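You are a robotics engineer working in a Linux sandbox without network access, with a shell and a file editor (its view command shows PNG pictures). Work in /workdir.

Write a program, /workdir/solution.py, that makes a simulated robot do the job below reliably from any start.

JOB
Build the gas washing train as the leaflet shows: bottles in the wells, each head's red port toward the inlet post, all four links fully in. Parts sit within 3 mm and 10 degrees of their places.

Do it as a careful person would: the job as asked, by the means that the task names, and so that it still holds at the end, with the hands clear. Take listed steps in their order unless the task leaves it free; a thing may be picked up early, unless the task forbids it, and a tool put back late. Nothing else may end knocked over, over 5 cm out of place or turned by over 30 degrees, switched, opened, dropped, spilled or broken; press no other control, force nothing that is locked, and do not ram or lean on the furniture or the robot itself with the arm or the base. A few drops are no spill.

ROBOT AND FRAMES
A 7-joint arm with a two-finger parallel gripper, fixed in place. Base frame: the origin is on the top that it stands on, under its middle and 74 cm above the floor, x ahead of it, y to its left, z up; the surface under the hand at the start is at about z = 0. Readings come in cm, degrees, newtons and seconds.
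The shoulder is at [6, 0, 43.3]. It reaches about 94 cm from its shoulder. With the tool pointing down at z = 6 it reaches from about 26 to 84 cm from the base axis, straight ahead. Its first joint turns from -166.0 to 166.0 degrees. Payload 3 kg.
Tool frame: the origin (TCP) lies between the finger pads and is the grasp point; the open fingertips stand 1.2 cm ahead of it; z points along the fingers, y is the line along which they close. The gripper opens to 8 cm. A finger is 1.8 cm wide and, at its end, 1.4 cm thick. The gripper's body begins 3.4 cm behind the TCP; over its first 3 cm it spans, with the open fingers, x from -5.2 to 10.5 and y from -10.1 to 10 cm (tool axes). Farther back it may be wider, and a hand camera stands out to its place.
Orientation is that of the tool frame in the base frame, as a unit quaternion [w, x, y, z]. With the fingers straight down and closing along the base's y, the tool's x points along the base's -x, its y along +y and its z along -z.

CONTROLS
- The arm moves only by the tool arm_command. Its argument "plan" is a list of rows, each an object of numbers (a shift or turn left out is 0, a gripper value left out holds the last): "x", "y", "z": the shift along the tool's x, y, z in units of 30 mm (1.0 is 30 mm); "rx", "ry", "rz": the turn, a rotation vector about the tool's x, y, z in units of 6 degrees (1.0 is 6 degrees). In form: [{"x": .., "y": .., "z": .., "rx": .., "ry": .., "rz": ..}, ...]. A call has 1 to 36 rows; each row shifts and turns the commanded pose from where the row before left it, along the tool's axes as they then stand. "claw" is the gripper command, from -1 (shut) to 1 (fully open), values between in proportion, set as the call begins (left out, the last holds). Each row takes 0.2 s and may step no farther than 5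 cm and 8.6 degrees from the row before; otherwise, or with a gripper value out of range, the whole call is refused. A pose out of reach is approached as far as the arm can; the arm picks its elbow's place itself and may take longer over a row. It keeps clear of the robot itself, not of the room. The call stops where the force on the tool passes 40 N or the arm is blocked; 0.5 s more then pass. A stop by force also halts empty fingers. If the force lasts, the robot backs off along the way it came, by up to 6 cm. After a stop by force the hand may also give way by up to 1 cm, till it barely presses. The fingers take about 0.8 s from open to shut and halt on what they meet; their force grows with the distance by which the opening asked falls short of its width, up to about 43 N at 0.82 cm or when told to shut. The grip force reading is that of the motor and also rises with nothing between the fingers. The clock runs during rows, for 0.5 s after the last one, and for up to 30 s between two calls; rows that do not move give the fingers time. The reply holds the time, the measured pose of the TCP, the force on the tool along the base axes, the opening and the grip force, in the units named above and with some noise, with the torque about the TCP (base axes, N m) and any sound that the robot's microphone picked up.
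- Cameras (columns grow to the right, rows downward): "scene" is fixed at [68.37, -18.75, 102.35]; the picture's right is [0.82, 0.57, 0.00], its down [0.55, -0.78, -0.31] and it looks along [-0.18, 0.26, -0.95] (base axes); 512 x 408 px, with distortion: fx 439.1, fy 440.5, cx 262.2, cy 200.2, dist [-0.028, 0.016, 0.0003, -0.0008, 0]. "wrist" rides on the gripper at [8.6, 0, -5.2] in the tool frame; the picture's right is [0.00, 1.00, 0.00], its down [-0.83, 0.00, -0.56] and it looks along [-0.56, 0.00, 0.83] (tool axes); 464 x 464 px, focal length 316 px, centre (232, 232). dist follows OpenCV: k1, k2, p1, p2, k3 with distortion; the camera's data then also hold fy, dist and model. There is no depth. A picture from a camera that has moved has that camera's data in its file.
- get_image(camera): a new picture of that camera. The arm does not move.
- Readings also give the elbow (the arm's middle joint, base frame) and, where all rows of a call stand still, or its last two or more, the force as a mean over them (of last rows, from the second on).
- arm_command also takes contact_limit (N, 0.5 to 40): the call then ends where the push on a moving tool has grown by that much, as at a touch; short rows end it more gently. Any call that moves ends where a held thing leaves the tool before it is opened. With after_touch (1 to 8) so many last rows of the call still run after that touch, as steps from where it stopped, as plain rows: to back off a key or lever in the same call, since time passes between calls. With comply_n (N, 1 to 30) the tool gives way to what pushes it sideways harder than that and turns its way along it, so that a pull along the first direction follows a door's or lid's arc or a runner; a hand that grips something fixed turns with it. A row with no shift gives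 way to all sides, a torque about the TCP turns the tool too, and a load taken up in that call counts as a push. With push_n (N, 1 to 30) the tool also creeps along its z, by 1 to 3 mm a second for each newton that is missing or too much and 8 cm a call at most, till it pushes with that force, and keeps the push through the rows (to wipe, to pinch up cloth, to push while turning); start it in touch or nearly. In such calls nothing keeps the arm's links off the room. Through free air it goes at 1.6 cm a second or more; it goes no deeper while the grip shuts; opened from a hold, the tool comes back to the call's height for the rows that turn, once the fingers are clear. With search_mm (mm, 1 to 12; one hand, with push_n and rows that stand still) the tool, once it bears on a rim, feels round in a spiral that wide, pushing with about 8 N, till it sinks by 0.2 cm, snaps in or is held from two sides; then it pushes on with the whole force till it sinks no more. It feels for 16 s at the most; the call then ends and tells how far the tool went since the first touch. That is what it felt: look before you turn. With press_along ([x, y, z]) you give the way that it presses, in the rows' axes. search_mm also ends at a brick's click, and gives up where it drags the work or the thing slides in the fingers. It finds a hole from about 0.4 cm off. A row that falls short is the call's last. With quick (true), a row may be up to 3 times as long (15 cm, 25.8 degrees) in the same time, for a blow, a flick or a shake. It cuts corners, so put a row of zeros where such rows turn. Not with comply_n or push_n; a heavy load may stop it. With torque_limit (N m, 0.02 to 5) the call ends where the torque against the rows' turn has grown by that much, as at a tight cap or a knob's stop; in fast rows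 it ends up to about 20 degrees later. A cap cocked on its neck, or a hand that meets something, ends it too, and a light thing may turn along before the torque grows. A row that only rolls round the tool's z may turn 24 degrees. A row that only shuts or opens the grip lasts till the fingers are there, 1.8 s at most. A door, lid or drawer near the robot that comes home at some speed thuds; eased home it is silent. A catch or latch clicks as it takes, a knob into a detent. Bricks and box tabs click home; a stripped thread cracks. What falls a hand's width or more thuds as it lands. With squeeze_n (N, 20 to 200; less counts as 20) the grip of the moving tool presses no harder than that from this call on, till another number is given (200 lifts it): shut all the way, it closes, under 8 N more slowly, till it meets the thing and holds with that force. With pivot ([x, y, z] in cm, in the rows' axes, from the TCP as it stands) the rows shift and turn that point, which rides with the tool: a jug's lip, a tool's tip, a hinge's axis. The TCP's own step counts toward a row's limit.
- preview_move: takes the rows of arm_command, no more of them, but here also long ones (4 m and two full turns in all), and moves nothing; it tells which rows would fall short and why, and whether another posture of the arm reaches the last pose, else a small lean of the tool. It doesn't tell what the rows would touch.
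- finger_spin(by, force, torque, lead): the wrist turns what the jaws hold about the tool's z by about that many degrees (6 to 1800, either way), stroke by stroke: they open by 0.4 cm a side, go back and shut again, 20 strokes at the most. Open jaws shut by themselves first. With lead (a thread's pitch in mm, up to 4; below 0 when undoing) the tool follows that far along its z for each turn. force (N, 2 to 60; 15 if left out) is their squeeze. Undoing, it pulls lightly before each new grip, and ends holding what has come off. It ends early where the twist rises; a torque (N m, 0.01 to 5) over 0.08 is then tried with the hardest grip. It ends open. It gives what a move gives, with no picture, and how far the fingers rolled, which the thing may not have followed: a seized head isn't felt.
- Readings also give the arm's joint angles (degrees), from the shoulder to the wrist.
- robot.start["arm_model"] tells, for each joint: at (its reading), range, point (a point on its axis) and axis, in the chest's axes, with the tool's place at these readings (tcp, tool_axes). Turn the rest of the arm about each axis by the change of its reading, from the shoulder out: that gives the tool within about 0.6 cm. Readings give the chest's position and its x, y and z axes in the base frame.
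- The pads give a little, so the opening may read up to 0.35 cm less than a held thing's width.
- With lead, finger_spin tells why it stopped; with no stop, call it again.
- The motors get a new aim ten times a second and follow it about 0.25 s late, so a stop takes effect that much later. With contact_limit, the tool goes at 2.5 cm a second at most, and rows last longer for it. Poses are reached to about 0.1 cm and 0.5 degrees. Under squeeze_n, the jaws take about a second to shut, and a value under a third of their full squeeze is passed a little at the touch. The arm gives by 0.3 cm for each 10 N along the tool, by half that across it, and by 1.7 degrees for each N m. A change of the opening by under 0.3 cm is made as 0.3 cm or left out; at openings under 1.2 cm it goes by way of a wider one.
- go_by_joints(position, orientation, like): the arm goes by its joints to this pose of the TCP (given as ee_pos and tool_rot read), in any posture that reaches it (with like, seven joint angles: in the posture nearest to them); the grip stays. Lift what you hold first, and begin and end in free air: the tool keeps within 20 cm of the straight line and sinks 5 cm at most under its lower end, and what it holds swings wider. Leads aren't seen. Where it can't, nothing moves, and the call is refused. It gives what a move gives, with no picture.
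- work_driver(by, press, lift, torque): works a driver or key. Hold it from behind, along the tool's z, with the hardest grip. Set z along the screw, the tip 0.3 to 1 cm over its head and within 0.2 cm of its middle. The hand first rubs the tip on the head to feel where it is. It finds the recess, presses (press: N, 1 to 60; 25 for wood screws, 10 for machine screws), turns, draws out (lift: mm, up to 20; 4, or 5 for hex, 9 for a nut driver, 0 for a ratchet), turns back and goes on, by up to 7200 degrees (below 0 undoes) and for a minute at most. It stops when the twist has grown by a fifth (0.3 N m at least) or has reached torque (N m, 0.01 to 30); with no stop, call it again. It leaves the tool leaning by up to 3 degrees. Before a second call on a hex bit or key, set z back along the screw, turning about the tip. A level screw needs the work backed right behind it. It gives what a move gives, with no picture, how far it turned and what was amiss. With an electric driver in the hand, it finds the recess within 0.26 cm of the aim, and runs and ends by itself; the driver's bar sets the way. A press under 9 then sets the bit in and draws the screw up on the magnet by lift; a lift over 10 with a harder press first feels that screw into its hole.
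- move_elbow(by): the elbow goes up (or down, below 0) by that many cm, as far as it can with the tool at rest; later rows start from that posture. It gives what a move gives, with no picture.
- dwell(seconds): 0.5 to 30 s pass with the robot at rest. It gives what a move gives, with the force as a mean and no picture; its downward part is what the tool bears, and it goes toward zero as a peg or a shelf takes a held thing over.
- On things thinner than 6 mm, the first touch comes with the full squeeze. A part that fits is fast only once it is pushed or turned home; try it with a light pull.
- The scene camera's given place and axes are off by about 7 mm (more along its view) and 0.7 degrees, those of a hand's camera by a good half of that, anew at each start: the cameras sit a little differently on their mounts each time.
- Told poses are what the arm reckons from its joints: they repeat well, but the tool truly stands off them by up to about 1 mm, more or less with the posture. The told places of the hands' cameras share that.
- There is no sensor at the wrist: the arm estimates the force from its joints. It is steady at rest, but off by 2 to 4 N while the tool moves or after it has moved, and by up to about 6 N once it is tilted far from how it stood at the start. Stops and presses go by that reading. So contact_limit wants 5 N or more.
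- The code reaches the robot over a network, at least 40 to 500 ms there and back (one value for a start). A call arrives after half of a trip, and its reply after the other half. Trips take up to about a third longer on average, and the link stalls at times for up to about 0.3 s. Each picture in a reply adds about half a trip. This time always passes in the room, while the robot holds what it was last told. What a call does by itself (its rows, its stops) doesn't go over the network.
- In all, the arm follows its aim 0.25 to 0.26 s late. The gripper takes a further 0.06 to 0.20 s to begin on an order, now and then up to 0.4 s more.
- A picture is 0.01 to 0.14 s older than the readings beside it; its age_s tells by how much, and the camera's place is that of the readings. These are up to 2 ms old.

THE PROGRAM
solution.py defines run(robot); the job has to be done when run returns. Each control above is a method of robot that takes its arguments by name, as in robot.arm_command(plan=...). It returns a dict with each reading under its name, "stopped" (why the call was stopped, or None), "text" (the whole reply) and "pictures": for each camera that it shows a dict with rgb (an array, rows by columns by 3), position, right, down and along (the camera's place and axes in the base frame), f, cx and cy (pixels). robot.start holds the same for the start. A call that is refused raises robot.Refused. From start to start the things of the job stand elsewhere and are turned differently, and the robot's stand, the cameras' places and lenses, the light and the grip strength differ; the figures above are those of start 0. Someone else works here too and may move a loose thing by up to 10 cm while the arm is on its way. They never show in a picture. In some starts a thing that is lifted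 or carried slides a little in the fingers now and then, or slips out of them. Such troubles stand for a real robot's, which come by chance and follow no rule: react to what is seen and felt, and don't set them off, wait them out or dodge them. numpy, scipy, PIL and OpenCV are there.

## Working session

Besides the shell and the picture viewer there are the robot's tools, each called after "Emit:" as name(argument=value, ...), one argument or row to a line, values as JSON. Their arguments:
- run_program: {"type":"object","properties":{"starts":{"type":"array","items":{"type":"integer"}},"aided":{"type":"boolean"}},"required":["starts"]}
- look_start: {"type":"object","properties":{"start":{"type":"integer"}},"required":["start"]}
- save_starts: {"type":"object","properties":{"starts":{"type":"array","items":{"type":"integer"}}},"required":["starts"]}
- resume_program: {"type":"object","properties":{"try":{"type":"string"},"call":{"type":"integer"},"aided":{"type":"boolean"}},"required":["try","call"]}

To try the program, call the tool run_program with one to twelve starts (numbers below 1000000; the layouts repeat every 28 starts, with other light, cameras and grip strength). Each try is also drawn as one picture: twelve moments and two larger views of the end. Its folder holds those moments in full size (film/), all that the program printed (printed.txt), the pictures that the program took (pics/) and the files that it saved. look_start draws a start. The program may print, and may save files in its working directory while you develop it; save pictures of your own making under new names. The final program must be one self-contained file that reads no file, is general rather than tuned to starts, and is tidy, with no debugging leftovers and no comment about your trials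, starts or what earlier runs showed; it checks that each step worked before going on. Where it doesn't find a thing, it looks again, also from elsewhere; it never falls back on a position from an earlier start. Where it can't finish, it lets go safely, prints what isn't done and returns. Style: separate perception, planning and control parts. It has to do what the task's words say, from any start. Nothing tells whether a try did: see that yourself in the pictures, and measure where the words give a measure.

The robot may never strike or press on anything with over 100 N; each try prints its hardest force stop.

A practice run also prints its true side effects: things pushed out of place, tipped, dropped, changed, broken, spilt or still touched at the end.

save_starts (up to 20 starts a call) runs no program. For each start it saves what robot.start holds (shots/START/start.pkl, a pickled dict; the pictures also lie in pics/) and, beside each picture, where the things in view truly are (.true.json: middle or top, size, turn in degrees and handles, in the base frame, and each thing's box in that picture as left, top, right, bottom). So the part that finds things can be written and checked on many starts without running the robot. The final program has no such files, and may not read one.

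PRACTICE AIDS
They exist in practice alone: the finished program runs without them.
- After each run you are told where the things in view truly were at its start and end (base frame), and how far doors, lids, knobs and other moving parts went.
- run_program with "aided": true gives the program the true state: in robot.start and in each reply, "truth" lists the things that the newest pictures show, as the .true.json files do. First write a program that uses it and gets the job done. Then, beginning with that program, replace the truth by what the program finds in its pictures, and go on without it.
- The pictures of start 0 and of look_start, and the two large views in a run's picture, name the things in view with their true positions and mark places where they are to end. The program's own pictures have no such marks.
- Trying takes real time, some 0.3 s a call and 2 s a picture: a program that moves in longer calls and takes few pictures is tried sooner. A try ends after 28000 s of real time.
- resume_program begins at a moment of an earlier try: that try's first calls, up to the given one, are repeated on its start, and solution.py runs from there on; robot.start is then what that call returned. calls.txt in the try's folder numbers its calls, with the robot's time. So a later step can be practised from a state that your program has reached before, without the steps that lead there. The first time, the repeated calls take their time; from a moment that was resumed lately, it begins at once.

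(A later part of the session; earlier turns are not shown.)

```bash
cd /workdir && cat src/c5_plan.py src/d1_arm.py
```

```text
@dataclass
class Move:
    part: Part
    pick: Visit
    place: Visit
    seats: bool

    @property
    def cost(self):
        return self.pick.cost + self.place.cost


class Planner:
    """Decides which part goes where next, and how it is held."""

    def __init__(self, router, scene):
        self.router, self.kinematics, self.scene = router, router.kinematics, scene
        self.random, self.later_efforts = np.random.default_rng(0), {}

    def way_out(self, kind, visit, postures, solids):
        """For the postures that can leave a visit upward: the posture at the top, and the strain on the way."""
        grasp, tool = visit.grasp, visit.tool
        balls = loaded_hand(kind, grasp)
        low = withdrawn(tool, STRAIGHT[kind], visit.slant)
        column = np.array([lifted(low, rise) for rise in np.arange(2, 22 - STRAIGHT[kind])])
        for drift in (0, 8) if np.linalg.norm(tool[:2, 3]) < 50 else (0, -7):
            tops = moved(column, drift * outward(tool))
            clear = tool_clearance(over_loose_parts(solids), tops, balls) > 1.3
            stations = [low, (low + tops[clear.argmax()]) / 2, tops[clear.argmax()]]
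            if not clear.any() or (drift and tool_clearance(solids, stations, balls).min() < 0.6):
                continue
            path = [np.array(postures)]
            good = self.router.arm_clearance(solids, path[0]) > 0.5
            for station in stations:
                joints, reached = self.kinematics.follow(np.tile(station, (len(good), 1, 1)), path[-1])
                good &= reached & (np.abs(joints - path[-1]).max(1) < 25)
                good &= self.router.arm_clearance(solids, joints) > 0.5
                path.append(joints)
            if good.any():
                return list(zip(path[-1][good], self.kinematics.strain(np.array(path)).max(0)[good] + abs(drift) / 20))
        return []

    def reachable(self, kind, visits, solids, joints, most=96):
        """Those of the rated visits that the arm can make, with their postures; the best first among each dozen."""
        spare = self.kinematics.spare_reach(np.array([visit.tool for visit in visits]).reshape(-1, 4, 4))
        visits = list(itertools.compress(visits, spare > 0.1))[:most]
        for first in range(0, len(visits), 12):
            batch = visits[first:first + 12]
            found = [replace(visit, joints=top, cost=visit.cost + strain + np.abs(top - joints).max() / 300)
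                     for visit, postures in zip(batch, self.kinematics.postures([visit.tool for visit in batch]))
                     if postures for top, strain in self.way_out(kind, visit, postures, solids)]
            yield from sorted(found, key=lambda visit: visit.cost)

    def picks(self, part, solids, proper):
        """The rated ways to take a part: the proper ones, or else any pinches."""
        if proper:
            return rated(proper_picks(part), solids)
        return pinches(self.kinematics, part, solids + [under_rack(self.scene.kit)], self.random)

    def pick_cost(self, part, solids, proper):
        visits = self.reachable(part.kind, self.picks(part, solids, proper), solids, self.kinematics.zero, 36)
        return next((visit.cost for visit in visits), BLOCKED)

    def place(self, part, pick, goals, joints):
        """The best visit that takes a part, held as after the visit `pick`, to one of the goals (frame, cost), or None."""
        solids, grasp = self.scene.solids(without=[part]), pick.grasp
        if not grasp.exact:
            tilted = tilted_rest(part.kind, pick)
            goals = [(rolled, cost) for frame, cost in goals for rolled in rolled_level(part.kind, frame, grasp.hold)] + [
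                (shift(*centre_of(part.kind, frame)[:2], BOARD_TOP) @ turn("z", heading(frame[:3, 2])) @ tilted, cost + 2.5)
                for frame, cost in goals if not part.upright]
        visits = self.reachable(part.kind, rated([Visit(grasp, *goal) for goal in goals], solids), solids, joints)
        balls = loaded_hand(part.kind, grasp)
        return next((v for v in itertools.islice(visits, 4) if self.router.has_route(solids, joints, v.joints, balls)), None)

    def transfer(self, part, goals, joints, proper=True, seats=False):
        """The cheapest move of a part to one of the goals, or None."""
        solids, best, tried = self.scene.solids(without=[part]), None, []
        for pick in self.reachable(part.kind, self.picks(part, solids, proper), solids, joints, 180) if goals else ():
            if len(tried) > 20 or best and (len(tried) > 7 or pick.cost + 1 > best.cost - min(c for _, c in goals)):
                break
            if pick.grasp in tried or not self.router.has_route(solids, joints, pick.joints, hand_balls(pick.grasp.opening)):
                continue
            tried.append(pick.grasp)
            place = self.place(part, pick, goals, pick.joints)
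            if place is not None and (best is None or pick.cost + place.cost < best.cost):
                best = Move(part, pick, place, seats)
        return best

    def seating(self, part, joints):
        """The move of a part into the train, or None."""
        if part.kind == "link" and not part.upright:
            return None
        loose, body = self.scene.loose_solids(without=[part]), load_balls(part.kind, np.eye(4))
        seats = [self.scene.seat(part.kind, index) for index in self.scene.open_seats(part.kind)]
        seats = [s for s in seats if tool_clearance(loose, [lifted(s, rise) for rise in (0, 2, 4)], body).min() > 0.2]
        seats = seats if part.kind == "bottle" else seats[-1:]
        return self.transfer(part, [(goal, 0.0) for s in seats for goal in alike(part.kind, s)], joints, seats=True)

    def spare_places(self, part, upright):
        """The poses on the board or in the rack where a part may wait, with their costs."""
        scene, kind = self.scene, part.kind
        if kind == "head" and upright:
            others = [head.mark for head in scene.of_kind("head") if head is not part]
            return [(site @ turn("z", yaw), 0.0) for site in scene.head_sites()[:4] for yaw in range(0, 360, 30)
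                    if all(np.linalg.norm(site[:3, 3] - other) > 2 for other in others)]
        xs, ys = (-27.5, -24.5, -21.5, -18, -12, -6, 0, 6, 12, 17), (-14.5, -11, -7.5, -3, 2, 6, 9)
        spots = frames_around(scene.kit @ shift(z=BOARD_TOP), xs, ys, range(0, 360, 30))
        frames = np.concatenate([spots @ rest for rest in rest_poses(kind, upright)])
        body = load_balls(kind, np.eye(4))
        outline = carry(inverse(scene.kit), body[0][0] @ frames[:, :3, :3].transpose(0, 2, 1) + frames[:, None, :3, 3])
        on_board = (np.abs(outline[..., :2] - BOARD_MIDDLE) < np.subtract(BOARD_HALF, 0.6)).all((1, 2))
        room = tool_clearance([s for s in scene.fixtures() if not s.floor], frames, body, 4.0)
        apart = tool_clearance(scene.loose_solids(without=[part]), frames, body, 8.0)
        costs = (4 - room) / 4 + (8 - apart) / 4 + np.linalg.norm(frames[:, :3, 3] - part.mark, axis=1) / 60
        free = on_board & (room > 1.2) & (apart > 3)
        return list(zip(frames[free], costs[free]))

    def later_solids(self, part):
        """What will be in the way when it is a part's turn."""
        if part.kind != "link":
            return self.scene.solids(without=[part])
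        others = self.scene.of_kind("bottle") + self.scene.of_kind("head") + [part]
        return self.scene.solids(without=others) + self.scene.finished_train()

    def waiting_places(self, part, upright):
        """The spare places from which a part can be taken properly when it is its turn, with that cost added."""
        places = self.spare_places(part, upright)
        if part.kind == "head" or not places:
            return places
        grasps, solids = [g for g, cost in proper_grasps(part.kind, upright) if cost < 0.5], self.later_solids(part)
        holds = [turn("z", yaw) @ grasp.hold for grasp in grasps for yaw in (0, 180)]
        tools = (np.array([frame for frame, _ in places])[:, None] @ holds).reshape(-1, 4, 4)
        costs = crowding(solids, tools, *np.outer([grasps[0].width, grasps[0].opening, 0], np.ones(len(tools))))
        best = costs.reshape(len(places), -1).argsort(1)[:, :2] + len(holds) * np.arange(len(places))[:, None]
        best, onward = best[costs[best] < BLOCKED], np.full(len(places), BLOCKED)
        np.minimum.at(onward, best // len(holds), costs[best] + self.lifting_strain(tools[best], solids))
        return [(frame, cost + more) for (frame, cost), more in zip(places, onward)
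                if more < 4 and np.linalg.norm(centre_of(part.kind, frame) - centre_of(part.kind, part.pose)) > 2]

    def lifting_strain(self, tools, solids):
        """For each tool pose, roughly the strain of the arm on a straight way up from there."""
        found = [(index, q) for index, postures in enumerate(self.kinematics.postures(tools, thorough=False))
                 for q in postures]
        result, strain = np.full(len(tools), BLOCKED), np.zeros(len(found))
        if found:
            owners, joints = map(np.array, zip(*found))
            for rise in (0, 6, 12, 18):
                joints, reached = self.kinematics.follow(lifted(tools[owners], rise), joints, 12)
                good = reached & (self.router.arm_clearance(solids, joints) > 1.5)
                strain = np.maximum(strain, np.where(good, self.kinematics.strain(joints), BLOCKED))
            np.minimum.at(result, owners, strain)
        return result

    def refuge(self, part, pick, joints):
        """The visit to a place where a part that is held can be put for now, or None."""
        for upright in (True, False) if pick.grasp.exact else (part.upright,):
            visit = self.place(part, pick, self.spare_places(part, upright), joints)
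            if visit is not None:
                return visit
        return None

    def escape(self, tool, joints, balls, held):
        """Tool poses that lead up from a pose until the hand is above all loose parts."""
        others, path = [solid for solid in self.scene.solids(without=[held]) if not solid.floor], []
        low = over_loose_parts([solid for solid in others if solid.frame[2, 3] < TRAIN_TOP + 5])
        while tool_clearance(low, tool, balls)[0] < 1.3 and tool[2, 3] < 30 and len(path) < 12:
            steps = np.array([withdrawn(tool, height, slant) for height, slant in ((2, 0), (2, 0.5), (1, 1.3), (2, -0.8))])
            postures, reached = self.kinematics.follow(steps, np.tile(joints, (len(steps), 1)))
            if not reached.any():
                break
            choice = np.where(reached, tool_clearance(others, steps, balls, 0.3), -np.inf).argmax()
            tool, joints = steps[choice], postures[choice]
            path.append(tool)
        return path

    def effort(self, part, solids):
        """What it costs to get a part out from among the solids."""
        cost = self.pick_cost(part, solids, True)
        return cost if cost < 3.5 else min(cost, 2.5 + self.pick_cost(part, solids, False))

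    def would_be_shut_in(self, link):
        """Whether a link is better moved now, before the train is in the way."""
        if min(solid.distance(link.mark) for solid in self.scene.finished_train()) > 13:
            return False
        if (link, link.moves) not in self.later_efforts:
            self.later_efforts[link, link.moves] = self.effort(link, self.later_solids(link))
        later = self.later_efforts[link, link.moves]
        return later > 3.5 and later > 1.0 + self.effort(link, self.scene.solids(without=[link]))

    def preparations(self, part, joints):
        """Moves that make a part easier to seat: stood up at a spare place, or put there as it is."""
        if proper_picks(part):
            yield self.transfer(part, self.waiting_places(part, True), joints)
        yield self.transfer(part, self.waiting_places(part, part.upright), joints, proper=False)

    def options(self, joints):
        """The moves to try, the most useful first; None for each that isn't possible."""
        scene = self.scene
        stage = next(kind for kind in STAGES if scene.open_seats(kind))
        loose = sorted((part for part in scene.parts if not part.seated and part.moves < 6),
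                       key=lambda p: (p.moves > 2, p.upright == (p.kind == "bottle"),
                                      abs(carry(inverse(scene.kit), p.mark)[1])))
        due = [part for part in loose if part.kind == stage]
        for link in loose:
            if link.kind == "link" != stage and self.would_be_shut_in(link):
                yield from self.preparations(link, joints)
        for part in due:
            yield self.seating(part, joints)
            if stage == "bottle" and not part.upright:
                yield from self.preparations(part, joints)
        moves = [next(filter(None, self.preparations(part, joints)), None) for part in due
                 if not (part.kind == "head" and part.upright)]
        yield from sorted(filter(None, moves), key=lambda move: move.cost + move.part.moves / 2)
        spots = [part.mark for part in due] + [scene.seat(stage, index)[:3, 3] for index in scene.open_seats(stage)]
        for part in loose:
            if part.kind not in (stage, "head") and np.linalg.norm((spots - part.mark)[:, :2], axis=1).min() < 9:
                yield from self.preparations(part, joints)

    def next_move(self, joints):
        return next((move for move in self.options(joints) if move is not None), None)

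# ======================================================================================
# Control
# ======================================================================================


class Arm:
    """The robot's commands, in terms of base-frame poses."""

    def __init__(self, robot):
        self.robot = robot
        self.kinematics = Kinematics(robot.start)
        self.router = Router(self.kinematics)
        self.read(robot.start)
        self.aim, self.shut = self.pose, False

    def read(self, reply):
        w, x, y, z = reply["tool_rot"]
        self.pose = pose(reply["ee_pos"], Rotation.from_quat([x, y, z, w]).as_matrix())
        self.joints = np.array(reply["joint angles"], float)
        self.force = np.array(reply["wrist_force"], float)
        self.width, self.stopped = reply["width"], reply["stopped"]
        return reply

    def swing(self, joints, splits=2):
        """Goes to a posture by the joints; with a load, in short swings. Tells whether the robot accepted them."""
        if np.abs(joints - self.joints)[:6].max() > (45 if self.shut else 90):
            return self.swing((self.joints + joints) / 2, splits) and self.swing(joints, splits)
        target = self.kinematics.forward(joints)[0][0]
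        x, y, z, w = Rotation.from_matrix(target[:3, :3]).as_quat().tolist()
        try:
            self.read(self.robot.go_by_joints(position=target[:3, 3].tolist(), orientation=[w, x, y, z],
                                              like=joints.tolist()))
        except self.robot.Refused:
            return splits > 0 and self.swing((self.joints + joints) / 2, splits - 1) and self.swing(joints, splits - 1)
        self.aim = self.pose if self.stopped else target
        if self.stopped:
            raise Trouble(f"a move was stopped: {self.stopped}")
        return True

    def travel(self, solids, joints, balls):
        """Goes to a posture on a clear way. Tells whether it got there."""
        for refused in range(5):
            stops = next(itertools.islice(self.router.routes(solids, self.joints, joints, balls), refused, None), None)
            if stops is not None and all(self.swing(stop) for stop in stops):
                return True
            if (stops is None or refused == 2) and not self.back_off(solids, balls):
                break
        self.router.shunned.append(joints)
        return False

    def back_off(self, solids, balls):
        """Takes the tool straight toward a roomy place, as far as the way is clear. Tells whether it moved."""
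        first = self.aim
        way = (52 - np.linalg.norm(first[:2, 3])) * outward(first) + max(34 - first[2, 3], 0) * UP
        steps = np.array([moved(first, share * way) for share in np.linspace(0, 1, 12)])
        room = tool_clearance(over_loose_parts(solids), steps, balls)
        last = steps[np.cumprod(room > min(room[0] - 0.1, 1.3)).sum() - 1]
        if pose_gap(first, last)[0] < 3:
            return False
        if not self.line((last, 2.0)):
            raise Trouble(f"a move was stopped: {self.stopped}")
        return True

    def rows(self, first, last, step):
        spin = Rotation.from_matrix(first[:3, :3].T @ last[:3, :3]).as_rotvec(degrees=True)
        way = last[:3, 3] - first[:3, 3]
        count = max(1, int(np.ceil(max(np.linalg.norm(way) / step, np.linalg.norm(spin) / 6))))
        rows = []
        for i in range(count):
            axes = first[:3, :3] @ Rotation.from_rotvec(spin * i / count, degrees=True).as_matrix()
            values = np.r_[axes.T @ way / 3, spin / 6] / count
            rows.append(dict(zip(("x", "y", "z", "rx", "ry", "rz"), values.tolist())))
        return rows

    def line(self, *legs, **options):
        """Moves straight through (pose, cm per row) legs. Tells whether it got to the end."""
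        rows, last = [], self.aim
        for target, step in legs:
            rows += self.rows(last, target, step)
            last = target
        for first in range(0, len(rows), 36):
            self.read(self.robot.arm_command(plan=rows[first:first + 36], **options))
            if self.stopped:
                self.aim = self.pose
                return False
        self.aim = last
        return True

    def feel_for_hole(self):
        """Feels round in a small spiral, pushing down lightly, till the held part sinks in."""
        down = (-self.pose[2, :3]).tolist()
        self.read(self.robot.arm_command(plan=[{}] * 5, push_n=8, search_mm=4, press_along=down))
        self.aim = pose(self.pose[:3, 3], self.aim[:3, :3])

    def claw(self, opening):
        """Sets the opening; 0 grips with the full force."""
        self.shut = opening == 0
        rows = 2 + int(abs(self.width - opening) / 2.5)
        self.read(self.robot.arm_command(plan=[{}] * rows, claw=min(opening, 8.0) / 4 - 1))

    def picture(self, camera):
        return self.robot.get_image(camera=camera)["pictures"][camera]
```

```bash
cd /workdir && cat src/d2_look.py src/d3_work.py
```

```text
# Where the hand's camera stands and what it aims at, in the kit's frame; for some, the way the fingers face.
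OVERVIEW = (((-20, -6, 43), (-28, -4, 0)), ((-4, -12, 43), (-5, -5, 0)), ((15, -10, 43), (17, -5, 0)))
CALIBRATION = (((0, -22, 25), (-2, -6, 4), 90), ((-6, -7, 27), (-7, -7, 5), 180), ((-10, -7, 27), (-8, -7, 5), 0))
SURVEY = (((-22, -20, 40), (-27, -18, 0)), ((-24, 6, 40), (-26, 9, 0)), ((-3, 8, 40), (-3, 14, 0)),
          ((13, 2, 32), (14, 4, 3)), ((24, 11, 37), (27, 12, 0)), ((27, 0, 34), (25, 0, 0)),
          ((22, -22, 36), (27, -17, 0)))
OUTSKIRTS = tuple(((x * 0.85, min(y * 0.8, 12), 38), (x, y, 0)) for x, y in (
    (-42, -12), (-42, 12), (-25, 26), (25, 24), (40, 10), (40, -14), (14, -28), (-14, -28)))
AUDIT = (((-9, -17, 29), (-4, 0, 12)), ((3, -7, 33), (1, 0, 12)), ((14, -17, 29), (6, 0, 12)))
# The same in the base frame, for when the kit has not been found.
SEARCH = (((38, -8, 45), (45, -20, 0)), ((50, 0, 45), (72, 0, 0)), ((38, 8, 45), (45, 20, 0)))


class Lookout:
    """Takes the hand's camera round and keeps the scene up to date."""

    def __init__(self, arm, scene):
        self.arm, self.scene = arm, scene
        self.camera = HandCamera(arm.robot.start["pictures"]["wrist"], arm.pose)
        self.evidence = {}  # for each part, the views taken since it last moved
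        self.studied = []  # points that close-ups were taken of
        self.alarms = []  # points where something unknown has been glimpsed before
        self.lost_near = None

    def look(self):
        return self.camera.view(self.arm.picture("wrist"), self.arm.pose[:3, 3], self.arm.width)

    def look_from(self, sights, facings=range(0, 360, 30)):
        """A list with the view from the best of the sights (eye, target, cost); empty if none can be had."""
        solids, balls = self.scene.solids(), hand_balls(self.arm.width)
        for joints in itertools.islice(self.arm.router.viewpoints(solids, self.arm.joints, balls, sights, facings), 4):
            if self.arm.travel(solids, joints, balls):
                return [self.look()]
        return []

    def tour(self, kit, stations):
        views = []
        for eye, target, *facing in stations:
            eye, target = carry(kit, eye), carry(kit, target)
            outward = unit(eye * [1, 1, 0])
            sights = [(eye + a * outward + b * UP, target, (abs(a) + b) / 8) for a, b in (
                (0, 0), (-6, 0), (6, 0), (0, 5), (-13, 0))]
            facings = [heading(kit[:3, 0]) + f + d for f in facing for d in (0, -30, 30)] or range(0, 360, 30)
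            views += self.look_from(sights, facings)
        return views

    def close_ups(self, point):
        """Views of a point from three sides."""
        views, screens = [], self.scene.screens()
        self.studied.append(point)
        for bearing in heading(point) + np.array([180, 60, -60]):
            eyes = [(point + distance * (turn("z", bearing + aside) @ turn("y", slant))[:3, 2],
                     abs(aside) / 50 + abs(slant - 35) / 25 + (distance - 21) / 6)
                    for aside in (0, -40, 40) for slant in (35, 18) for distance in (21, 27)]
            views += self.look_from([(eye, point, cost + 3 * any(s.hides(eye, point) for s in screens))
                                     for eye, cost in eyes])
        return views

    def find_bench(self):
        """Finds the kit, the error of the camera's mount and the leaflet. Returns the views taken."""
        scene, views = self.scene, []
        for bearing in (0, 45, -45, 0):
            score, kit = find_kit(views + [View(self.arm.picture("scene"))])
            if score > 0.3:
                scene.kit = kit
                views = self.tour(kit, OVERVIEW)
                score, kit = find_kit(views)
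            if score > 0.3:
                scene.kit = kit
                views += self.tour(kit, CALIBRATION + SURVEY)
                scene.kit, self.camera.error = calibrate(views, kit)
                if scene.kit is not None:
                    scene.leaflet = find_leaflet(views, scene.kit)
                    return views
            scene.kit = None
            views = self.tour(turn("z", bearing), SEARCH)
        raise Trouble("the kit was not found")

    def forget(self, part):
        self.scene.parts.remove(part)
        self.evidence.pop(part, None)
        self.lost_near = part.mark

    def register(self, views):
        """Adds the parts that the views show to the scene. Returns them and the blue spots left unexplained."""
        scene = self.scene
        for part in scene.parts[:]:
            if part not in self.evidence or self.evidence[part] is not views:
                if sum(is_gone(part, view, scene.screens()) for view in views) > 1:
                    self.forget(part)
        sites = [site for site in scene.head_sites()
                 if all(np.linalg.norm(head.mark - site[:3, 3]) > 2 for head in scene.of_kind("head"))]
        heads = [find_head(views, site, scene.screens()) for site in sites if "head" in scene.missing()]
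        found = [Part("head", frame, level=True) for frame in heads if frame is not None]
        scene.parts += found
        blue, spots = find_blue_parts(views, scene)
        for part in blue:
            settle(part, views, scene)
        scene.parts += blue
        for part in found + blue:
            part.seated, self.evidence[part] = scene.seat_of(part) is not None, views
        return found + blue, spots

    def is_news(self, point):
        return self.scene.is_near(point) and all(np.linalg.norm(point - seen) > 3.5 for seen in self.studied)

    def take_stock(self, views, stations):
        """Looks on until all parts are known. Parts that lie, and unclear spots, get close-ups."""
        scene, stations = self.scene, list(stations)
        while True:
            found, spots = self.register(views)
            lying = [part for part in found if not part.upright and self.is_news(part.mark)]
            leads = [point for point in (spot.at_height(2.5) for spot in spots) if self.is_news(point)]
            if lying:
                for part in lying:
                    self.forget(part)
                    views += self.close_ups(part.mark)
            elif not scene.missing():
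                break
            elif leads and len(self.studied) < 6:
                views += self.close_ups(leads[0])
            elif stations:
                views += self.tour(scene.kit, stations[:3])
                del stations[:3]
            else:
                break
        self.studied, scene.suspects = [], []

    def stations(self):
        """The places to look from, starting with those nearest to where something has last changed."""
        stations = OVERVIEW + SURVEY + AUDIT[::2]
        if self.lost_near is not None:
            stations = sorted(stations, key=lambda s: np.linalg.norm((carry(self.scene.kit, s[1]) - self.lost_near)[:2]))
        return [*stations, *OUTSKIRTS]

    def survey(self):
        """Brings the scene up to date after something has changed."""
        stations = self.stations()
        self.take_stock(self.tour(self.scene.kit, stations[:3]), stations[3:])

    def find_anew(self, part):
        """Finds out how a forgotten part lies, from about where it is thought to be."""
        known = list(self.scene.parts)
        self.take_stock(self.close_ups(part.mark), self.stations())
        for found in self.scene.of_kind(part.kind):
            if found not in known:
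                found.moves = part.moves

    def check_surroundings(self, view, point):
        """Raises Trouble if the view shows that something has been moved near the point."""
        scene = self.scene
        for part in scene.parts:
            if not part.seated and is_gone(part, view, scene.solids(without=[part])):
                self.forget(part)
                raise Trouble(f"a {part.kind} is no longer where it was")
        for spot in strange_spots(view, scene):
            places = spot.at_height(np.array([2.5, BOARD_TOP + BAND_Z]))
            near = np.linalg.norm((places - point)[:, :2], axis=1).min() < 13 and scene.is_near(places[0])
            if near and all(np.linalg.norm(places[0] - alarm) > 4 for alarm in self.alarms):
                self.lost_near = places[0]
                self.alarms.append(places[0])
                raise Trouble("something unknown is in the way")

    def confirm(self, part, view):
        """Refines a part's pose with a new view, if it is in sight. Raises Trouble if the part isn't there."""
        screens = self.scene.screens(without=[part])
        if not in_sight(part, view, screens):
            return
        frame = find_again(part, view, screens)
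        if frame is None or np.linalg.norm(Part(part.kind, frame).mark - part.mark) > 0.6:
            self.forget(part)
            raise Trouble(f"a {part.kind} is not where it should be")
        if part.level:
            part.pose = frame
        else:
            self.evidence[part] = self.evidence[part] + [view]
            part.pose = fit_part(part.kind, self.evidence[part], part.pose, screens, FREE, (0.25, 0.12))[0]

    def find_seat(self, move, view):
        """The pose that a part has to end in, from where the view shows the well, the bottle or the ports."""
        scene, kind, frame = self.scene, move.part.kind, move.place.frame
        screens = scene.screens(without=[move.part])
        index = scene.seat_of(Part(kind, frame))
        if kind == "bottle":
            rim = moved(frame, (BLOCK_TOP - WELL_FLOOR) * UP)[:3, 3]
            seen = locate_well([view], rim, screens)
            return frame if seen is None or np.linalg.norm(seen - rim) > 0.3 else moved(frame, seen - rim)
        if kind == "head":
            bottle = scene.seated_at("bottle", index)
            self.confirm(bottle, view)
            return moved(frame, (bottle.pose[:3, 3] - frame[:3, 3]) * [1, 1, 0])
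        ports = []
        for place, red in ((index - 1, False), (index, True)):
            top = scene.seated_at("head", place).pose if place >= 0 else scene.kit @ shift(POST_X, 0, TRAIN_TOP)
            port = carry(top, (-PORT_OFFSET if red else PORT_OFFSET, 0, 0))
            seen = locate_port([view], port, red, screens)
            ports.append(port if seen is None or np.linalg.norm(seen - port) > 0.35 else seen)
        line = (ports[1] - ports[0]) * np.sign((ports[1] - ports[0]) @ frame[:3, 0])
        return shift(*np.mean(ports, 0)[:2], frame[2, 3]) @ turn("z", heading(line))

    def audit(self):
        """Looks at the finished train; forgets the parts that aren't in their seats."""
        views = self.tour(self.scene.kit, AUDIT)
        for part in self.scene.parts[:]:
            frame, (mark, _) = fit_part(part.kind, views, part.pose, self.scene.screens(without=[part]), SNUG)
            seen = Part(part.kind, frame)
            if mark < 0.3 or self.scene.seat_of(seen) is None or abs(seen.mark[2] - part.mark[2]) > 0.25:
                self.forget(part)


ENTRY = {"bottle": BLOCK_TOP - WELL_FLOOR, "head": 1.3, "link": PORT_DEPTH}  # how deep a part goes into its seat
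MOST_TROUBLES, MOST_MOVES = 25, 50


class Builder:
    """Carries the moves out and checks each step."""

    def __init__(self, robot):
        self.arm, self.scene = Arm(robot), Scene()
        self.lookout = Lookout(self.arm, self.scene)
        self.planner = Planner(self.arm.router, self.scene)
        self.held, self.grasp, self.origin, self.moves = None, None, None, 0

    def glide(self, *tools):
        """Moves through free air, along straight lines."""
        if not self.arm.line(*[(tool, 2.0) for tool in tools]):
            self.check_hold()
            raise Trouble(f"a move was stopped: {self.arm.stopped}")

    def creep(self, *tools):
        """Moves slowly along straight lines, feeling for anything in the way."""
        if not self.arm.line(*[(tool, 0.5) for tool in tools], contact_limit=8):
            self.check_hold()
            raise Trouble("something was touched on the way")

    def withdraw(self, kind, slant, top):
        """Takes the hand from a part's place up to the pose `top`."""
        if slant:
            self.creep(withdrawn(self.arm.aim, BEND, slant))
        self.glide(lifted(self.arm.aim, STRAIGHT[kind] - BEND * bool(slant)), top)

    def check_hold(self):
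        """Raises Trouble if the part has left the fingers."""
        if self.held is not None and abs(self.arm.width - self.grasp.width + 0.05) > min(0.45, 0.7 * self.grasp.width):
            part, self.held = self.held, None
            part.pose = self.arm.pose @ inverse(self.grasp.hold)
            self.lookout.forget(part)
            raise Trouble(f"the {part.kind} is not in the fingers")

    def hand(self, opening):
        """The balls that cover the hand and what it holds."""
        return hand_balls(opening) + (load_balls(self.held.kind, inverse(self.grasp.hold)) if self.held else [])

    def hover(self, visit):
        """Brings the hand over a place. Returns the tool's pose there."""
        try:
            if not self.arm.travel(self.scene.solids(without=[self.held]), visit.joints, self.hand(visit.grasp.opening)):
                raise Trouble("no clear way was found")
        finally:
            self.check_hold()
        return self.arm.aim

    def pick(self, part, visit):
        """Takes a part and lifts it."""
        arm, grasp, hold = self.arm, visit.grasp, inverse(part.pose) @ visit.tool

        def above(height):
            return withdrawn(part.pose @ hold, height, visit.slant)

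        arm.claw(grasp.opening)
        top = self.hover(visit)
        view = self.lookout.look()
        self.lookout.confirm(part, view)
        self.lookout.check_surroundings(view, part.mark)
        self.creep(above(STRAIGHT[part.kind]), above(3.5))
        self.lookout.confirm(part, self.lookout.look())
        self.glide(above(3.0))
        for _ in range(2):
            if arm.line((above(BEND), 0.5), (above(0), 0.5), contact_limit=7) or pose_gap(arm.pose, above(0))[0] < 0.35:
                break
        else:
            self.lookout.forget(part)
            arm.router.shunned.append(visit.joints)
            raise Trouble(f"the hand met something on its way to the {part.kind}")
        if arm.stopped:
            self.glide(lifted(arm.pose, 0.1))
        arm.claw(0)
        off = inverse(above(0)) @ arm.pose
        off[1, 3] = 0  # the fingers bring the part to their middle
        width = grasp.width if grasp.exact else max(arm.width + 0.05, 0.3)
        self.held, self.grasp = part, replace(grasp, hold=grasp.hold @ off, width=width)
        self.origin = replace(visit, frame=above(0) @ inverse(grasp.hold))
        self.check_hold()
        self.withdraw(part.kind, visit.slant, top)
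        self.check_hold()

    def look_at_load(self):
        """Measures how the part sits in the fingers. Returns the view."""
        view, part = self.lookout.look(), self.held
        frame = fit_held(part.kind, view, view.tool @ inverse(self.grasp.hold)) if self.grasp.exact else None
        if frame is not None:
            self.grasp = replace(self.grasp, hold=inverse(frame) @ view.tool)
        part.pose = view.tool @ inverse(self.grasp.hold)
        return view

    def over(self, frame, height):
        """The tool's pose that puts the held part that high over a frame."""
        return lifted(frame @ self.grasp.hold, height)

    def height_over(self, frame):
        return self.arm.pose[2, 3] - self.over(frame, 0)[2, 3]

    def push_home(self, goal):
        """Lowers the held part into its seat. Tells whether it is all the way in."""
        arm = self.arm
        for feel in (True, False):
            arm.line((lifted(arm.aim, self.over(goal, -0.7)[2, 3] - arm.aim[2, 3]), 0.5), contact_limit=8)
            self.check_hold()
            if self.height_over(goal) < 0.3:
                return True
            if feel:
                arm.feel_for_hole()
        return False

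    def seat(self, move):
        """Puts the held part into the train."""
        kind = move.part.kind
        top = self.hover(move.place)
        for _ in range(3):
            goal = self.lookout.find_seat(move, self.look_at_load())
            if kind == "head":  # its dip tube is off the middle and goes in first
                entry = goal @ shift(x=0.6)
                self.creep(self.over(entry, STRAIGHT[kind]))
                if not self.arm.line((self.over(entry, 5.0), 0.5), contact_limit=7):
                    self.glide(self.over(entry, STRAIGHT[kind]), top)
                    continue
            else:
                self.creep(self.over(goal, STRAIGHT[kind]))
            self.creep(self.over(goal, ENTRY[kind] + 1.2))
            self.look_at_load()
            self.creep(self.over(goal, ENTRY[kind] + 0.7))
            if self.push_home(goal):
                return self.release(goal, top)
            self.glide(lifted(self.arm.aim, STRAIGHT[kind] - ENTRY[kind]), top)
        raise Trouble(f"the {kind} did not go in")

    def park(self, visit):
        """Sets the held part down at a spare place."""
        kind, frame, slack = self.held.kind, visit.frame, 0.4 if self.grasp.exact else 1.6
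        top = self.hover(visit)
        self.look_at_load()
        self.creep(self.over(frame, STRAIGHT[kind]))
        self.look_at_load()
        self.creep(self.over(frame, STRAIGHT[kind] - 1.5))
        self.arm.line((self.over(frame, slack), 0.5), (self.over(frame, -0.15), 0.1), contact_limit=6)
        self.check_hold()
        if self.height_over(frame) > slack:
            self.scene.suspects.append(frame[:3, 3])
            raise Trouble("something is in the way at the spare place")
        self.release(frame, top)

    def release(self, frame, top):
        """Lets go of the part, backs off and checks that it stays where it was put."""
        part, self.held = self.held, None
        part.pose, part.level = frame, True
        if part.kind == "bottle" and not part.upright:
            part.pose = frame_along(frame[:3, 3], frame[:3, 2])
        self.arm.claw(self.grasp.opening)
        self.withdraw(part.kind, 0, top)
        if self.grasp.exact:
            self.lookout.confirm(part, self.lookout.look())
            part.seated = self.scene.seat_of(part) is not None
        else:
            self.lookout.forget(part)
            self.lookout.find_anew(part)

    def rise(self):
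        """Takes the hand up, out from among the parts."""
        for tool in self.planner.escape(self.arm.pose, self.arm.joints, self.hand(self.arm.width), self.held):
            if not self.arm.line((tool, 1.0), contact_limit=12):
                break

    def make_safe(self):
        """Empties the hand, at a spare place or else where the part came from, and takes it up."""
        for attempt in range(5):
            try:
                self.check_hold()
                if self.held is None:
                    break
                self.rise()
                origin = replace(self.origin, grasp=self.grasp)
                visit = self.planner.refuge(self.held, origin, self.arm.joints) if attempt < 3 else None
                self.park(visit or origin)
            except Trouble as trouble:
                print(f"{trouble}; trying again")
        if self.held is not None:
            self.arm.line((lifted(self.arm.aim, -25), 0.5), contact_limit=6)
            self.lookout.forget(self.held)
            self.held = None
        if self.arm.shut:
            self.arm.claw(self.grasp.opening)
        self.rise()

    def step(self):
        """Makes the next move. Tells whether the job is done."""
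        if not any(self.scene.open_seats(kind) for kind in STAGES):
            self.lookout.audit()
            if any(self.scene.open_seats(kind) for kind in STAGES):
                raise Trouble("the train is not as it should be")
            return True
        move = self.planner.next_move(self.arm.joints)
        if move is None:
            self.arm.router.shunned.clear()
            for part in self.scene.parts[:]:
                if not part.seated:
                    self.lookout.forget(part)
            raise Trouble("no way was found to go on")
        move.part.moves += 1
        self.moves += 1
        self.pick(move.part, move.pick)
        if move.seats:
            self.seat(move)
        else:
            self.park(move.place)
        return False

    def build(self):
        """Works until the job is done or too much has gone wrong. Tells whether it is done."""
        for _ in range(MOST_TROUBLES):
            try:
                if self.scene.kit is None:
                    self.lookout.take_stock(self.lookout.find_bench(), OUTSKIRTS)
                else:
                    self.lookout.survey()
                while self.moves < MOST_MOVES:
                    if self.step():
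                        return True
                return False
            except Trouble as trouble:
                print(f"{trouble}; looking again")
                self.make_safe()
        return False


def run(robot):
    builder = Builder(robot)
    if builder.build():
        print("The gas washing train is built.")
    elif builder.scene.kit is None:
        print("Nothing is done: the kit was not found.")
    else:
        print("Not done:", ", ".join(f"{kind} {index + 1}" for kind in STAGES for index in builder.scene.open_seats(kind)))
```

```bash
cd /workdir && cat src/b1_view.py src/b2_fit.py
```

```text
# ======================================================================================
# Perception
# ======================================================================================


def camera_pose(picture):
    axes = Rotation.from_matrix(np.c_[picture["right"], picture["down"], picture["along"]])
    return pose(picture["position"], axes.as_matrix())


class View:
    """A picture, its camera, and the colour channels that the searches use."""

    def __init__(self, picture, told=None):
        self.told = camera_pose(picture) if told is None else told
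        self.correct(np.zeros(6))
        self.focal = np.array([picture["f"], picture.get("fy", picture["f"])])
        self.centre = np.array([picture["cx"], picture["cy"]])
        self.distortion = picture.get("dist")
        rgb = cv2.GaussianBlur(np.asarray(picture["rgb"], np.float32), (0, 0), 0.6)
        self.size = np.array(rgb.shape[1::-1])
        bright = rgb[rgb.mean(2) > np.percentile(rgb.mean(2), 70)]
        tint = np.median(bright / bright.mean(1, keepdims=True), axis=0)
        red, green, blue = cv2.split(rgb / tint.astype(np.float32))
        self.grey = np.log((red + green + blue) / 3 + 12)
        self.light = (red + green + blue) / 3 / np.median(bright)
        self.blue_mask = np.clip(6 * (blue - np.maximum(red, green)) / (blue + 25) - 0.4, 0, 1)
        self.red_mask = np.clip(6 * (red - np.maximum(green, blue)) / (red + 25) - 0.5, 0, 1)
        self.blue_edge = (blue - (red + green) / 2) / np.median(bright)
        self.red_edge = (red - (green + blue) / 2) / np.median(bright)
        self.busy = np.clip(np.hypot(*np.gradient(self.grey)), 0, 0.08) / 0.08
        self.hidden = np.zeros(self.grey.shape, np.uint8)

    def correct(self, error):
        """Applies the camera's error on its mount: a shift and a turn in its own axes."""
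        self.pose = self.told @ nudge(error)
        self.eye = self.pose[:3, 3]

    def project(self, points, camera=None):
        camera = self.pose if camera is None else camera
        local = (np.asarray(points, float) - camera[:3, 3]) @ camera[:3, :3]
        flat = local[..., :2] / np.maximum(local[..., 2:], 0.5)
        if self.distortion is not None:
            k1, k2, p1, p2, k3 = self.distortion
            x, y = np.clip(flat[..., 0], -1.2, 1.2), np.clip(flat[..., 1], -1.2, 1.2)
            r = x * x + y * y
            gain = 1 + r * (k1 + r * (k2 + r * k3))
            flat = np.stack([x * gain + 2 * p1 * x * y + p2 * (r + 2 * x * x),
                             y * gain + p1 * (r + 2 * y * y) + 2 * p2 * x * y], -1)
        return np.where(local[..., 2:] > 0.5, flat * self.focal + self.centre, -1000.0)

    def ray(self, pixels):
        flat = (np.asarray(pixels, float) - self.centre) / self.focal
        return unit(np.concatenate([flat, np.ones(flat.shape[:-1] + (1,))], -1) @ self.pose[:3, :3].T)

    def scale(self, point):
        """Pixels per cm at a point."""
        return self.focal[0] / max((point - self.eye) @ self.pose[:3, 2], 1.0)

    def covers(self, pixels):
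        return ((pixels > 2) & (pixels < self.size - 3)).all(-1)

    def shows(self, pixels):
        inside = self.covers(pixels)
        index = np.where(inside[..., None], np.rint(pixels), 0).astype(int)
        return inside & (self.hidden[index[..., 1], index[..., 0]] == 0)

    def sees(self, points, solids):
        """Which points are in the picture with nothing in front of them."""
        result = self.shows(self.project(points))
        for solid in solids:
            result &= ~solid.hides(self.eye, points)
        return result

    def without_fingers(self):
        """The view for what lies between the fingers, which they can't hide."""
        view = copy.copy(self)
        view.hidden = np.zeros_like(self.hidden)
        return view

    def hide(self, points):
        """Marks the convex outline of the points as hidden."""
        cv2.fillConvexPoly(self.hidden, cv2.convexHull(np.rint(self.project(points)).astype(np.int32)), 1)


class HandCamera:
    """Turns pictures from the hand's camera into views that agree with the arm's readings."""

    def __init__(self, picture, tool):
        self.mount = inverse(tool) @ camera_pose(picture)
        self.error = None

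    def view(self, picture, position, opening):
        tool = pose(position, camera_pose(picture)[:3, :3] @ self.mount[:3, :3].T)
        view = View(picture, tool @ self.mount)
        view.tool, slack = tool, 0.5
        if self.error is not None:
            view.correct(self.error)
            slack = 0.1
        for side, (near, far) in itertools.product((-1, 1), ((0, 4), (4, 8))):
            profile = ((-slack, 1.2), (1.4 + slack, 1.2), (-slack, -0.7), (1.5 + slack, -0.7),
                       (0.5 - slack, -0.6), (2.0 + slack, -0.6), (0.8 - slack, -3.4), (2.8 + slack, -2.3))[near:far]
            view.hide(carry(tool, [(x, side * (opening / 2 + y), z + slack)
                                   for x in (-0.95 - slack, 0.95 + slack) for y, z in profile]))
        return view


def disc(radius):
    return cv2.getStructuringElement(cv2.MORPH_ELLIPSE, (2 * int(np.ceil(radius)) + 1,) * 2)


def sample(image, pixels):
    return map_coordinates(image, [pixels[..., 1], pixels[..., 0]], order=1, mode="nearest")


def evidence(views, images, frames, points):
    """For each frame, the mean of the images at its points, summed over the views."""
    placed = np.asarray(points, float) @ frames[:, :3, :3].transpose(0, 2, 1) + frames[:, None, :3, 3]
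    total = np.zeros(len(frames))
    for view, image in zip(views, images):
        pixels = view.project(placed)
        total += (sample(image, pixels) * view.shows(pixels)).mean(1)
    return total


def frames_around(frame, xs, ys, yaws):
    shifts = np.array([shift(x, y) for x in xs for y in ys])
    return (frame @ shifts[:, None] @ np.array([turn("z", yaw) for yaw in yaws])).reshape(-1, 4, 4)


def spread(image, pixels):
    """The image's bright spots, widened for a coarse search."""
    return cv2.GaussianBlur(cv2.dilate(image, np.ones((3, 3))), (0, 0), pixels)


def find_leaflet(views, kit):
    """The leaflet's frame from the blue links printed on it, or None."""
    prints = carry(turn("x", LEAFLET_SLOPE), np.c_[LEAFLET_PRINTS, np.zeros(len(LEAFLET_PRINTS))])
    frame = kit @ shift(3, 20)
    views = [v for v in views if v.shows(v.project(carry(frame, prints))).any()]
    for extent, step, blur in (((20, 12, 30), (0.7, 0.6, 2.5), 3.0), ((1.2, 1, 4), (0.15, 0.1, 0.5), 1.5)):
        frames = frames_around(frame, *(np.arange(-e, e + 0.01, s) for e, s in zip(extent, step)))
        score = evidence(views, [spread(v.blue_mask, blur) for v in views], frames, prints)
        frame = frames[score.argmax()]
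    return frame if score.max() > 0.8 else None


def map_from_above(view, image, xs, ys, z):
    """The image as it would look on the level plane at height z, and where that is in view."""
    grid = np.stack(np.broadcast_arrays(xs[None, :], ys[:, None], z), -1)
    pixels = view.project(grid)
    return sample(image, pixels).astype(np.float32), view.shows(pixels)


def find_kit(views):
    """The kit's frame to a cm or two: a dark board with a light strip and a row of red ports."""
    cell = 0.5
    xs, ys = np.arange(-30, 125, cell), np.arange(-110, 110, cell)
    contrast, ports, seen = (np.zeros((len(ys), len(xs)), np.float32) for _ in range(3))
    for view in views:
        grey, visible = map_from_above(view, view.grey, xs, ys, 1.5)
        red, red_visible = map_from_above(view, 0.15 * view.red_mask, xs, ys, RACK_TOP + HEAD_HEIGHT)
        contrast += np.clip(grey - cv2.GaussianBlur(grey, (0, 0), 3 / cell), -0.15, 0.15) * visible
        ports += cv2.GaussianBlur(cv2.dilate(red * red_visible, np.ones((3, 3))), (0, 0), 0.6 / cell)
        seen += visible
    contrast, ports = contrast / np.maximum(seen, 1), ports / np.maximum(seen, 1)
    v, u = np.mgrid[-80:81, -80:81] * cell
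    best = (-np.inf, None)
    for yaw in range(0, 360, 2):
        x, y = (np.stack([u, v], -1) @ turn("z", yaw)[:2, :2]).transpose(2, 0, 1)
        outside = np.maximum(np.abs(x - BOARD_MIDDLE[0]) - BOARD_HALF[0], np.abs(y - BOARD_MIDDLE[1]) - BOARD_HALF[1])
        off_strip = np.maximum(np.abs(x) - STRIP_HALF[0], np.abs(y - STRIP_Y) - STRIP_HALF[1])
        dots = sum(np.hypot(x - RACK_X + 0.8, y - rack_y) < 0.6 for rack_y in RACK_Y) * 1.0
        shape = sum(sign * zone / zone.sum() for sign, zone in (
            (1, np.abs(outside - 1) < 0.8), (-1, np.abs(outside + 1) < 0.8),
            (1, off_strip < 0), (-1, np.abs(off_strip - 1.2) < 0.8)))
        score = (cv2.filter2D(contrast, -1, shape.astype(np.float32), borderType=cv2.BORDER_CONSTANT)
                 + cv2.filter2D(ports, -1, (dots / dots.sum()).astype(np.float32), borderType=cv2.BORDER_CONSTANT))
        _, value, _, (column, row) = cv2.minMaxLoc(score)
        if value > best[0]:
            best = (value, shift(xs[column], ys[row]) @ turn("z", yaw))
    return best


@dataclass
class Outline:
    """Points of a model's outline, and where a picture shows that outline."""
    view: View
    points: np.ndarray
    normals: np.ndarray
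    pixels: np.ndarray
    sought: int

    def misfit(self, frame, camera=None):
        return ((self.view.project(carry(frame, self.points), camera) - self.pixels) * self.normals).sum(1)


def outline_normals(view, frame, points, tangents, outward):
    """The pixels of model points, and the outline's outward normals in the picture."""
    pixels = view.project(carry(frame, points))
    along = unit(view.project(carry(frame, points + 0.01 * tangents)) - pixels)
    normals = np.c_[along[:, 1], -along[:, 0]]
    side = ((view.project(carry(frame, points + 0.01 * outward)) - pixels) * normals).sum(1)
    return pixels, normals * np.where(side < 0, -1, 1)[:, None]


def trace_outline(view, image, frame, curve, reach, pattern, least, solids=()):
    """Searches across a curve (points, tangents, outward) for a pattern in the image.

    The pattern is "rise" or "fall" (going outward), "step" (either), or a stripe's width in pixels.
    """
    shown = view.sees(carry(frame, curve[0]), solids)
    points = curve[0][shown]
    pixels, normals = outline_normals(view, frame, *(column[shown] for column in curve))
    if isinstance(pattern, str):
        kernel = np.array([-0.5, -0.5, 0, 0.5, 0.5]) * (-1 if pattern == "fall" else 1)
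    else:
        inner, outer = 2 * int(max(pattern, 2)) + 1, 4 + int(pattern / 3)
        kernel = np.r_[np.full(outer, -0.5 / outer), np.full(inner, 1 / inner), np.full(outer, -0.5 / outer)]
    steps, rim = int(2 * reach), len(kernel) // 2
    offsets = np.arange(-steps - rim, steps + rim + 1) / 2
    profile = sample(image, pixels[:, None] + normals[:, None] * offsets[None, :, None])
    response, offsets = correlate1d(profile, kernel, axis=1)[:, rim:-rim], offsets[rim:-rim]
    if pattern == "step":
        response = np.abs(response)
    best = (response * (1 - 0.4 * (offsets / reach) ** 2)).argmax(1).clip(1, len(offsets) - 2)
    before, peak, after = (response[np.arange(len(best)), best + i] for i in (-1, 0, 1))
    fine = offsets[best] + 0.5 * np.clip((after - before) / np.maximum(4 * peak - 2 * (before + after), 1e-6), -1, 1)
    found = peak > least
    return Outline(view, points[found], normals[found], (pixels + normals * fine[:, None])[found], len(points))


def ring(radius, centre=(0, 0, 0), count=24):
    spokes = circle(1.0, count)
    return spokes * radius + centre, np.cross(UP, spokes), spokes


def joined(curves):
    return tuple(np.concatenate(column) for column in zip(*curves))


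def flanks(view, frame, radius, heights, x=0.0):
    """The two straight sides of the outline of a cylinder along the frame's z."""
    eye = (carry(inverse(frame), view.eye) - [x, 0, 0]) * [1, 1, 0]
    cosine = min(radius / max(np.linalg.norm(eye), 1e-6), 1.0)
    curves = []
    for side in (-1, 1):
        out = unit(eye) * cosine + side * np.cross(UP, unit(eye)) * np.sqrt(1 - cosine ** 2)
        points = np.outer(heights, UP) + out * radius + [x, 0, 0]
        curves.append((points, np.tile(UP, (len(points), 1)), np.tile(out, (len(points), 1))))
    return joined(curves)


def fit_pose(frame, tracer, reaches, freedom, pivot):
    """Fits a frame to the outlines that tracer(frame, reach) finds, for each reach in turn.

    freedom: how far the frame is expected to be off along and about the axes of the frame `pivot`.
    """
    back, freedom = inverse(pivot) @ frame, np.asarray(freedom, float)
    free, values = np.flatnonzero(freedom), np.zeros(6)

    def placed(x):
        values[free] = x
        return pivot @ nudge(values) @ back

    def misfit(x):
        candidate = placed(x)
        return np.concatenate([o.misfit(candidate) for o in outlines] + [x / freedom[free]])

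    x, outlines = np.zeros(len(free)), []
    for reach in reaches:
        outlines = tracer(frame, reach)
        if sum(len(o.points) for o in outlines) < 8:
            break
        for _ in range(3):
            errors = misfit(x)
            slopes = np.array([(misfit(x + step) - errors) / step.sum() for step in np.diag(freedom[free] * 1e-3)]).T
            weights = 1 / np.sqrt(1 + (errors / max(0.7, reach / 3)) ** 2)
            weights[-len(free):] = 1
            x = x - np.linalg.lstsq(slopes * weights[:, None], errors * weights, rcond=None)[0]
        frame = placed(x)
    return frame


def kit_outlines(view, kit, reach):
    """The strip's holes, the wells and the inlet post's top in a picture."""
    holes = joined([ring(STRIP_HOLE_RADIUS, (x, STRIP_Y, STRIP_TOP), 12) for x in STRIP_HOLES])
    wells = joined([ring(WELL_RADIUS, (x, 0, BLOCK_TOP), 16) for x in WELL_X])
    return [trace_outline(view, view.light, kit, holes, reach, "rise", 0.08),
            trace_outline(view, view.light, kit, wells, reach, "step", 0.025),
            trace_outline(view, view.light, kit, top_rim(view, kit, (POST_X, 0, TRAIN_TOP)), reach, "fall", 0.08)]


def top_rim(view, frame, centre):
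    """The far half of a head's top edge, which stands out against what lies behind it."""
    points, tangents, spokes = ring(HEAD_RADIUS - 0.02, centre - 0.04 * UP, 36)
    far = (unit(carry(inverse(frame), view.eye) - points) * spokes).sum(1) < 0
    return points[far], tangents[far], spokes[far]


def match_strip(view, kit):
    """The kit's frame as this picture alone puts the strip's holes, or None if it shows too few."""
    holes = np.array([(x, STRIP_Y, STRIP_TOP) for x in STRIP_HOLES])
    holes = holes[view.shows(view.project(carry(kit, holes)))]
    if len(holes) < 4:
        return None
    steps = np.arange(-1.4, 1.41, 0.1)
    frames = [kit @ shift(x, y + STRIP_Y) @ turn("z", yaw) @ shift(y=-STRIP_Y)
              for x in steps for y in steps for yaw in np.arange(-2, 2.1, 0.5)]
    probe = holes[:, None] + np.r_[[[0, 0, 0]], circle(0.65, 6)]
    grey = sample(view.grey, view.project(np.array([carry(frame, probe) for frame in frames])))
    depth = np.clip(grey[..., 1:].min(-1) - grey[..., 0], 0, 1.2).sum(1)
    return frames[depth.argmax()] if depth.max() > 1.5 else None


def calibrate(views, kit):
    """Fits the kit's frame and the error of the hand camera's mount together, to pictures from many sides."""
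    holes = np.array([(x, STRIP_Y, STRIP_TOP) for x in STRIP_HOLES])
    outlines = []
    for view in views:
        matched = match_strip(view, kit)
        if matched is not None:
            pixels = view.project(carry(matched, holes))
            shown = view.shows(pixels)
            outlines += [Outline(view, holes[shown], np.tile(n, (shown.sum(), 1)), pixels[shown], 0) for n in np.eye(2)]
    if len(outlines) < 6:
        return None, None

    def misfit(x):
        frame, mount = kit @ nudge(x[6:]), nudge(x[:6])
        expected = x / [0.5, 0.5, 0.5, 0.5, 0.5, 0.5, 2, 2, 0.03, 0.01, 0.01, 2]
        return np.concatenate([o.misfit(frame, o.view.told @ mount) for o in outlines] + [expected])

    x = np.zeros(12)
    for reach in (0, 4, 2.5, 2):
        if reach:
            outlines = [o for view in views for o in kit_outlines(view, kit @ nudge(x[6:]), reach)]
        x = least_squares(misfit, x, loss="cauchy", f_scale=0.6 if reach else 3.0).x
        for view in views:
            view.correct(x[:6])
    return kit @ nudge(x[6:] * [1, 1, 1, 0, 0, 1]), x[:6]
```

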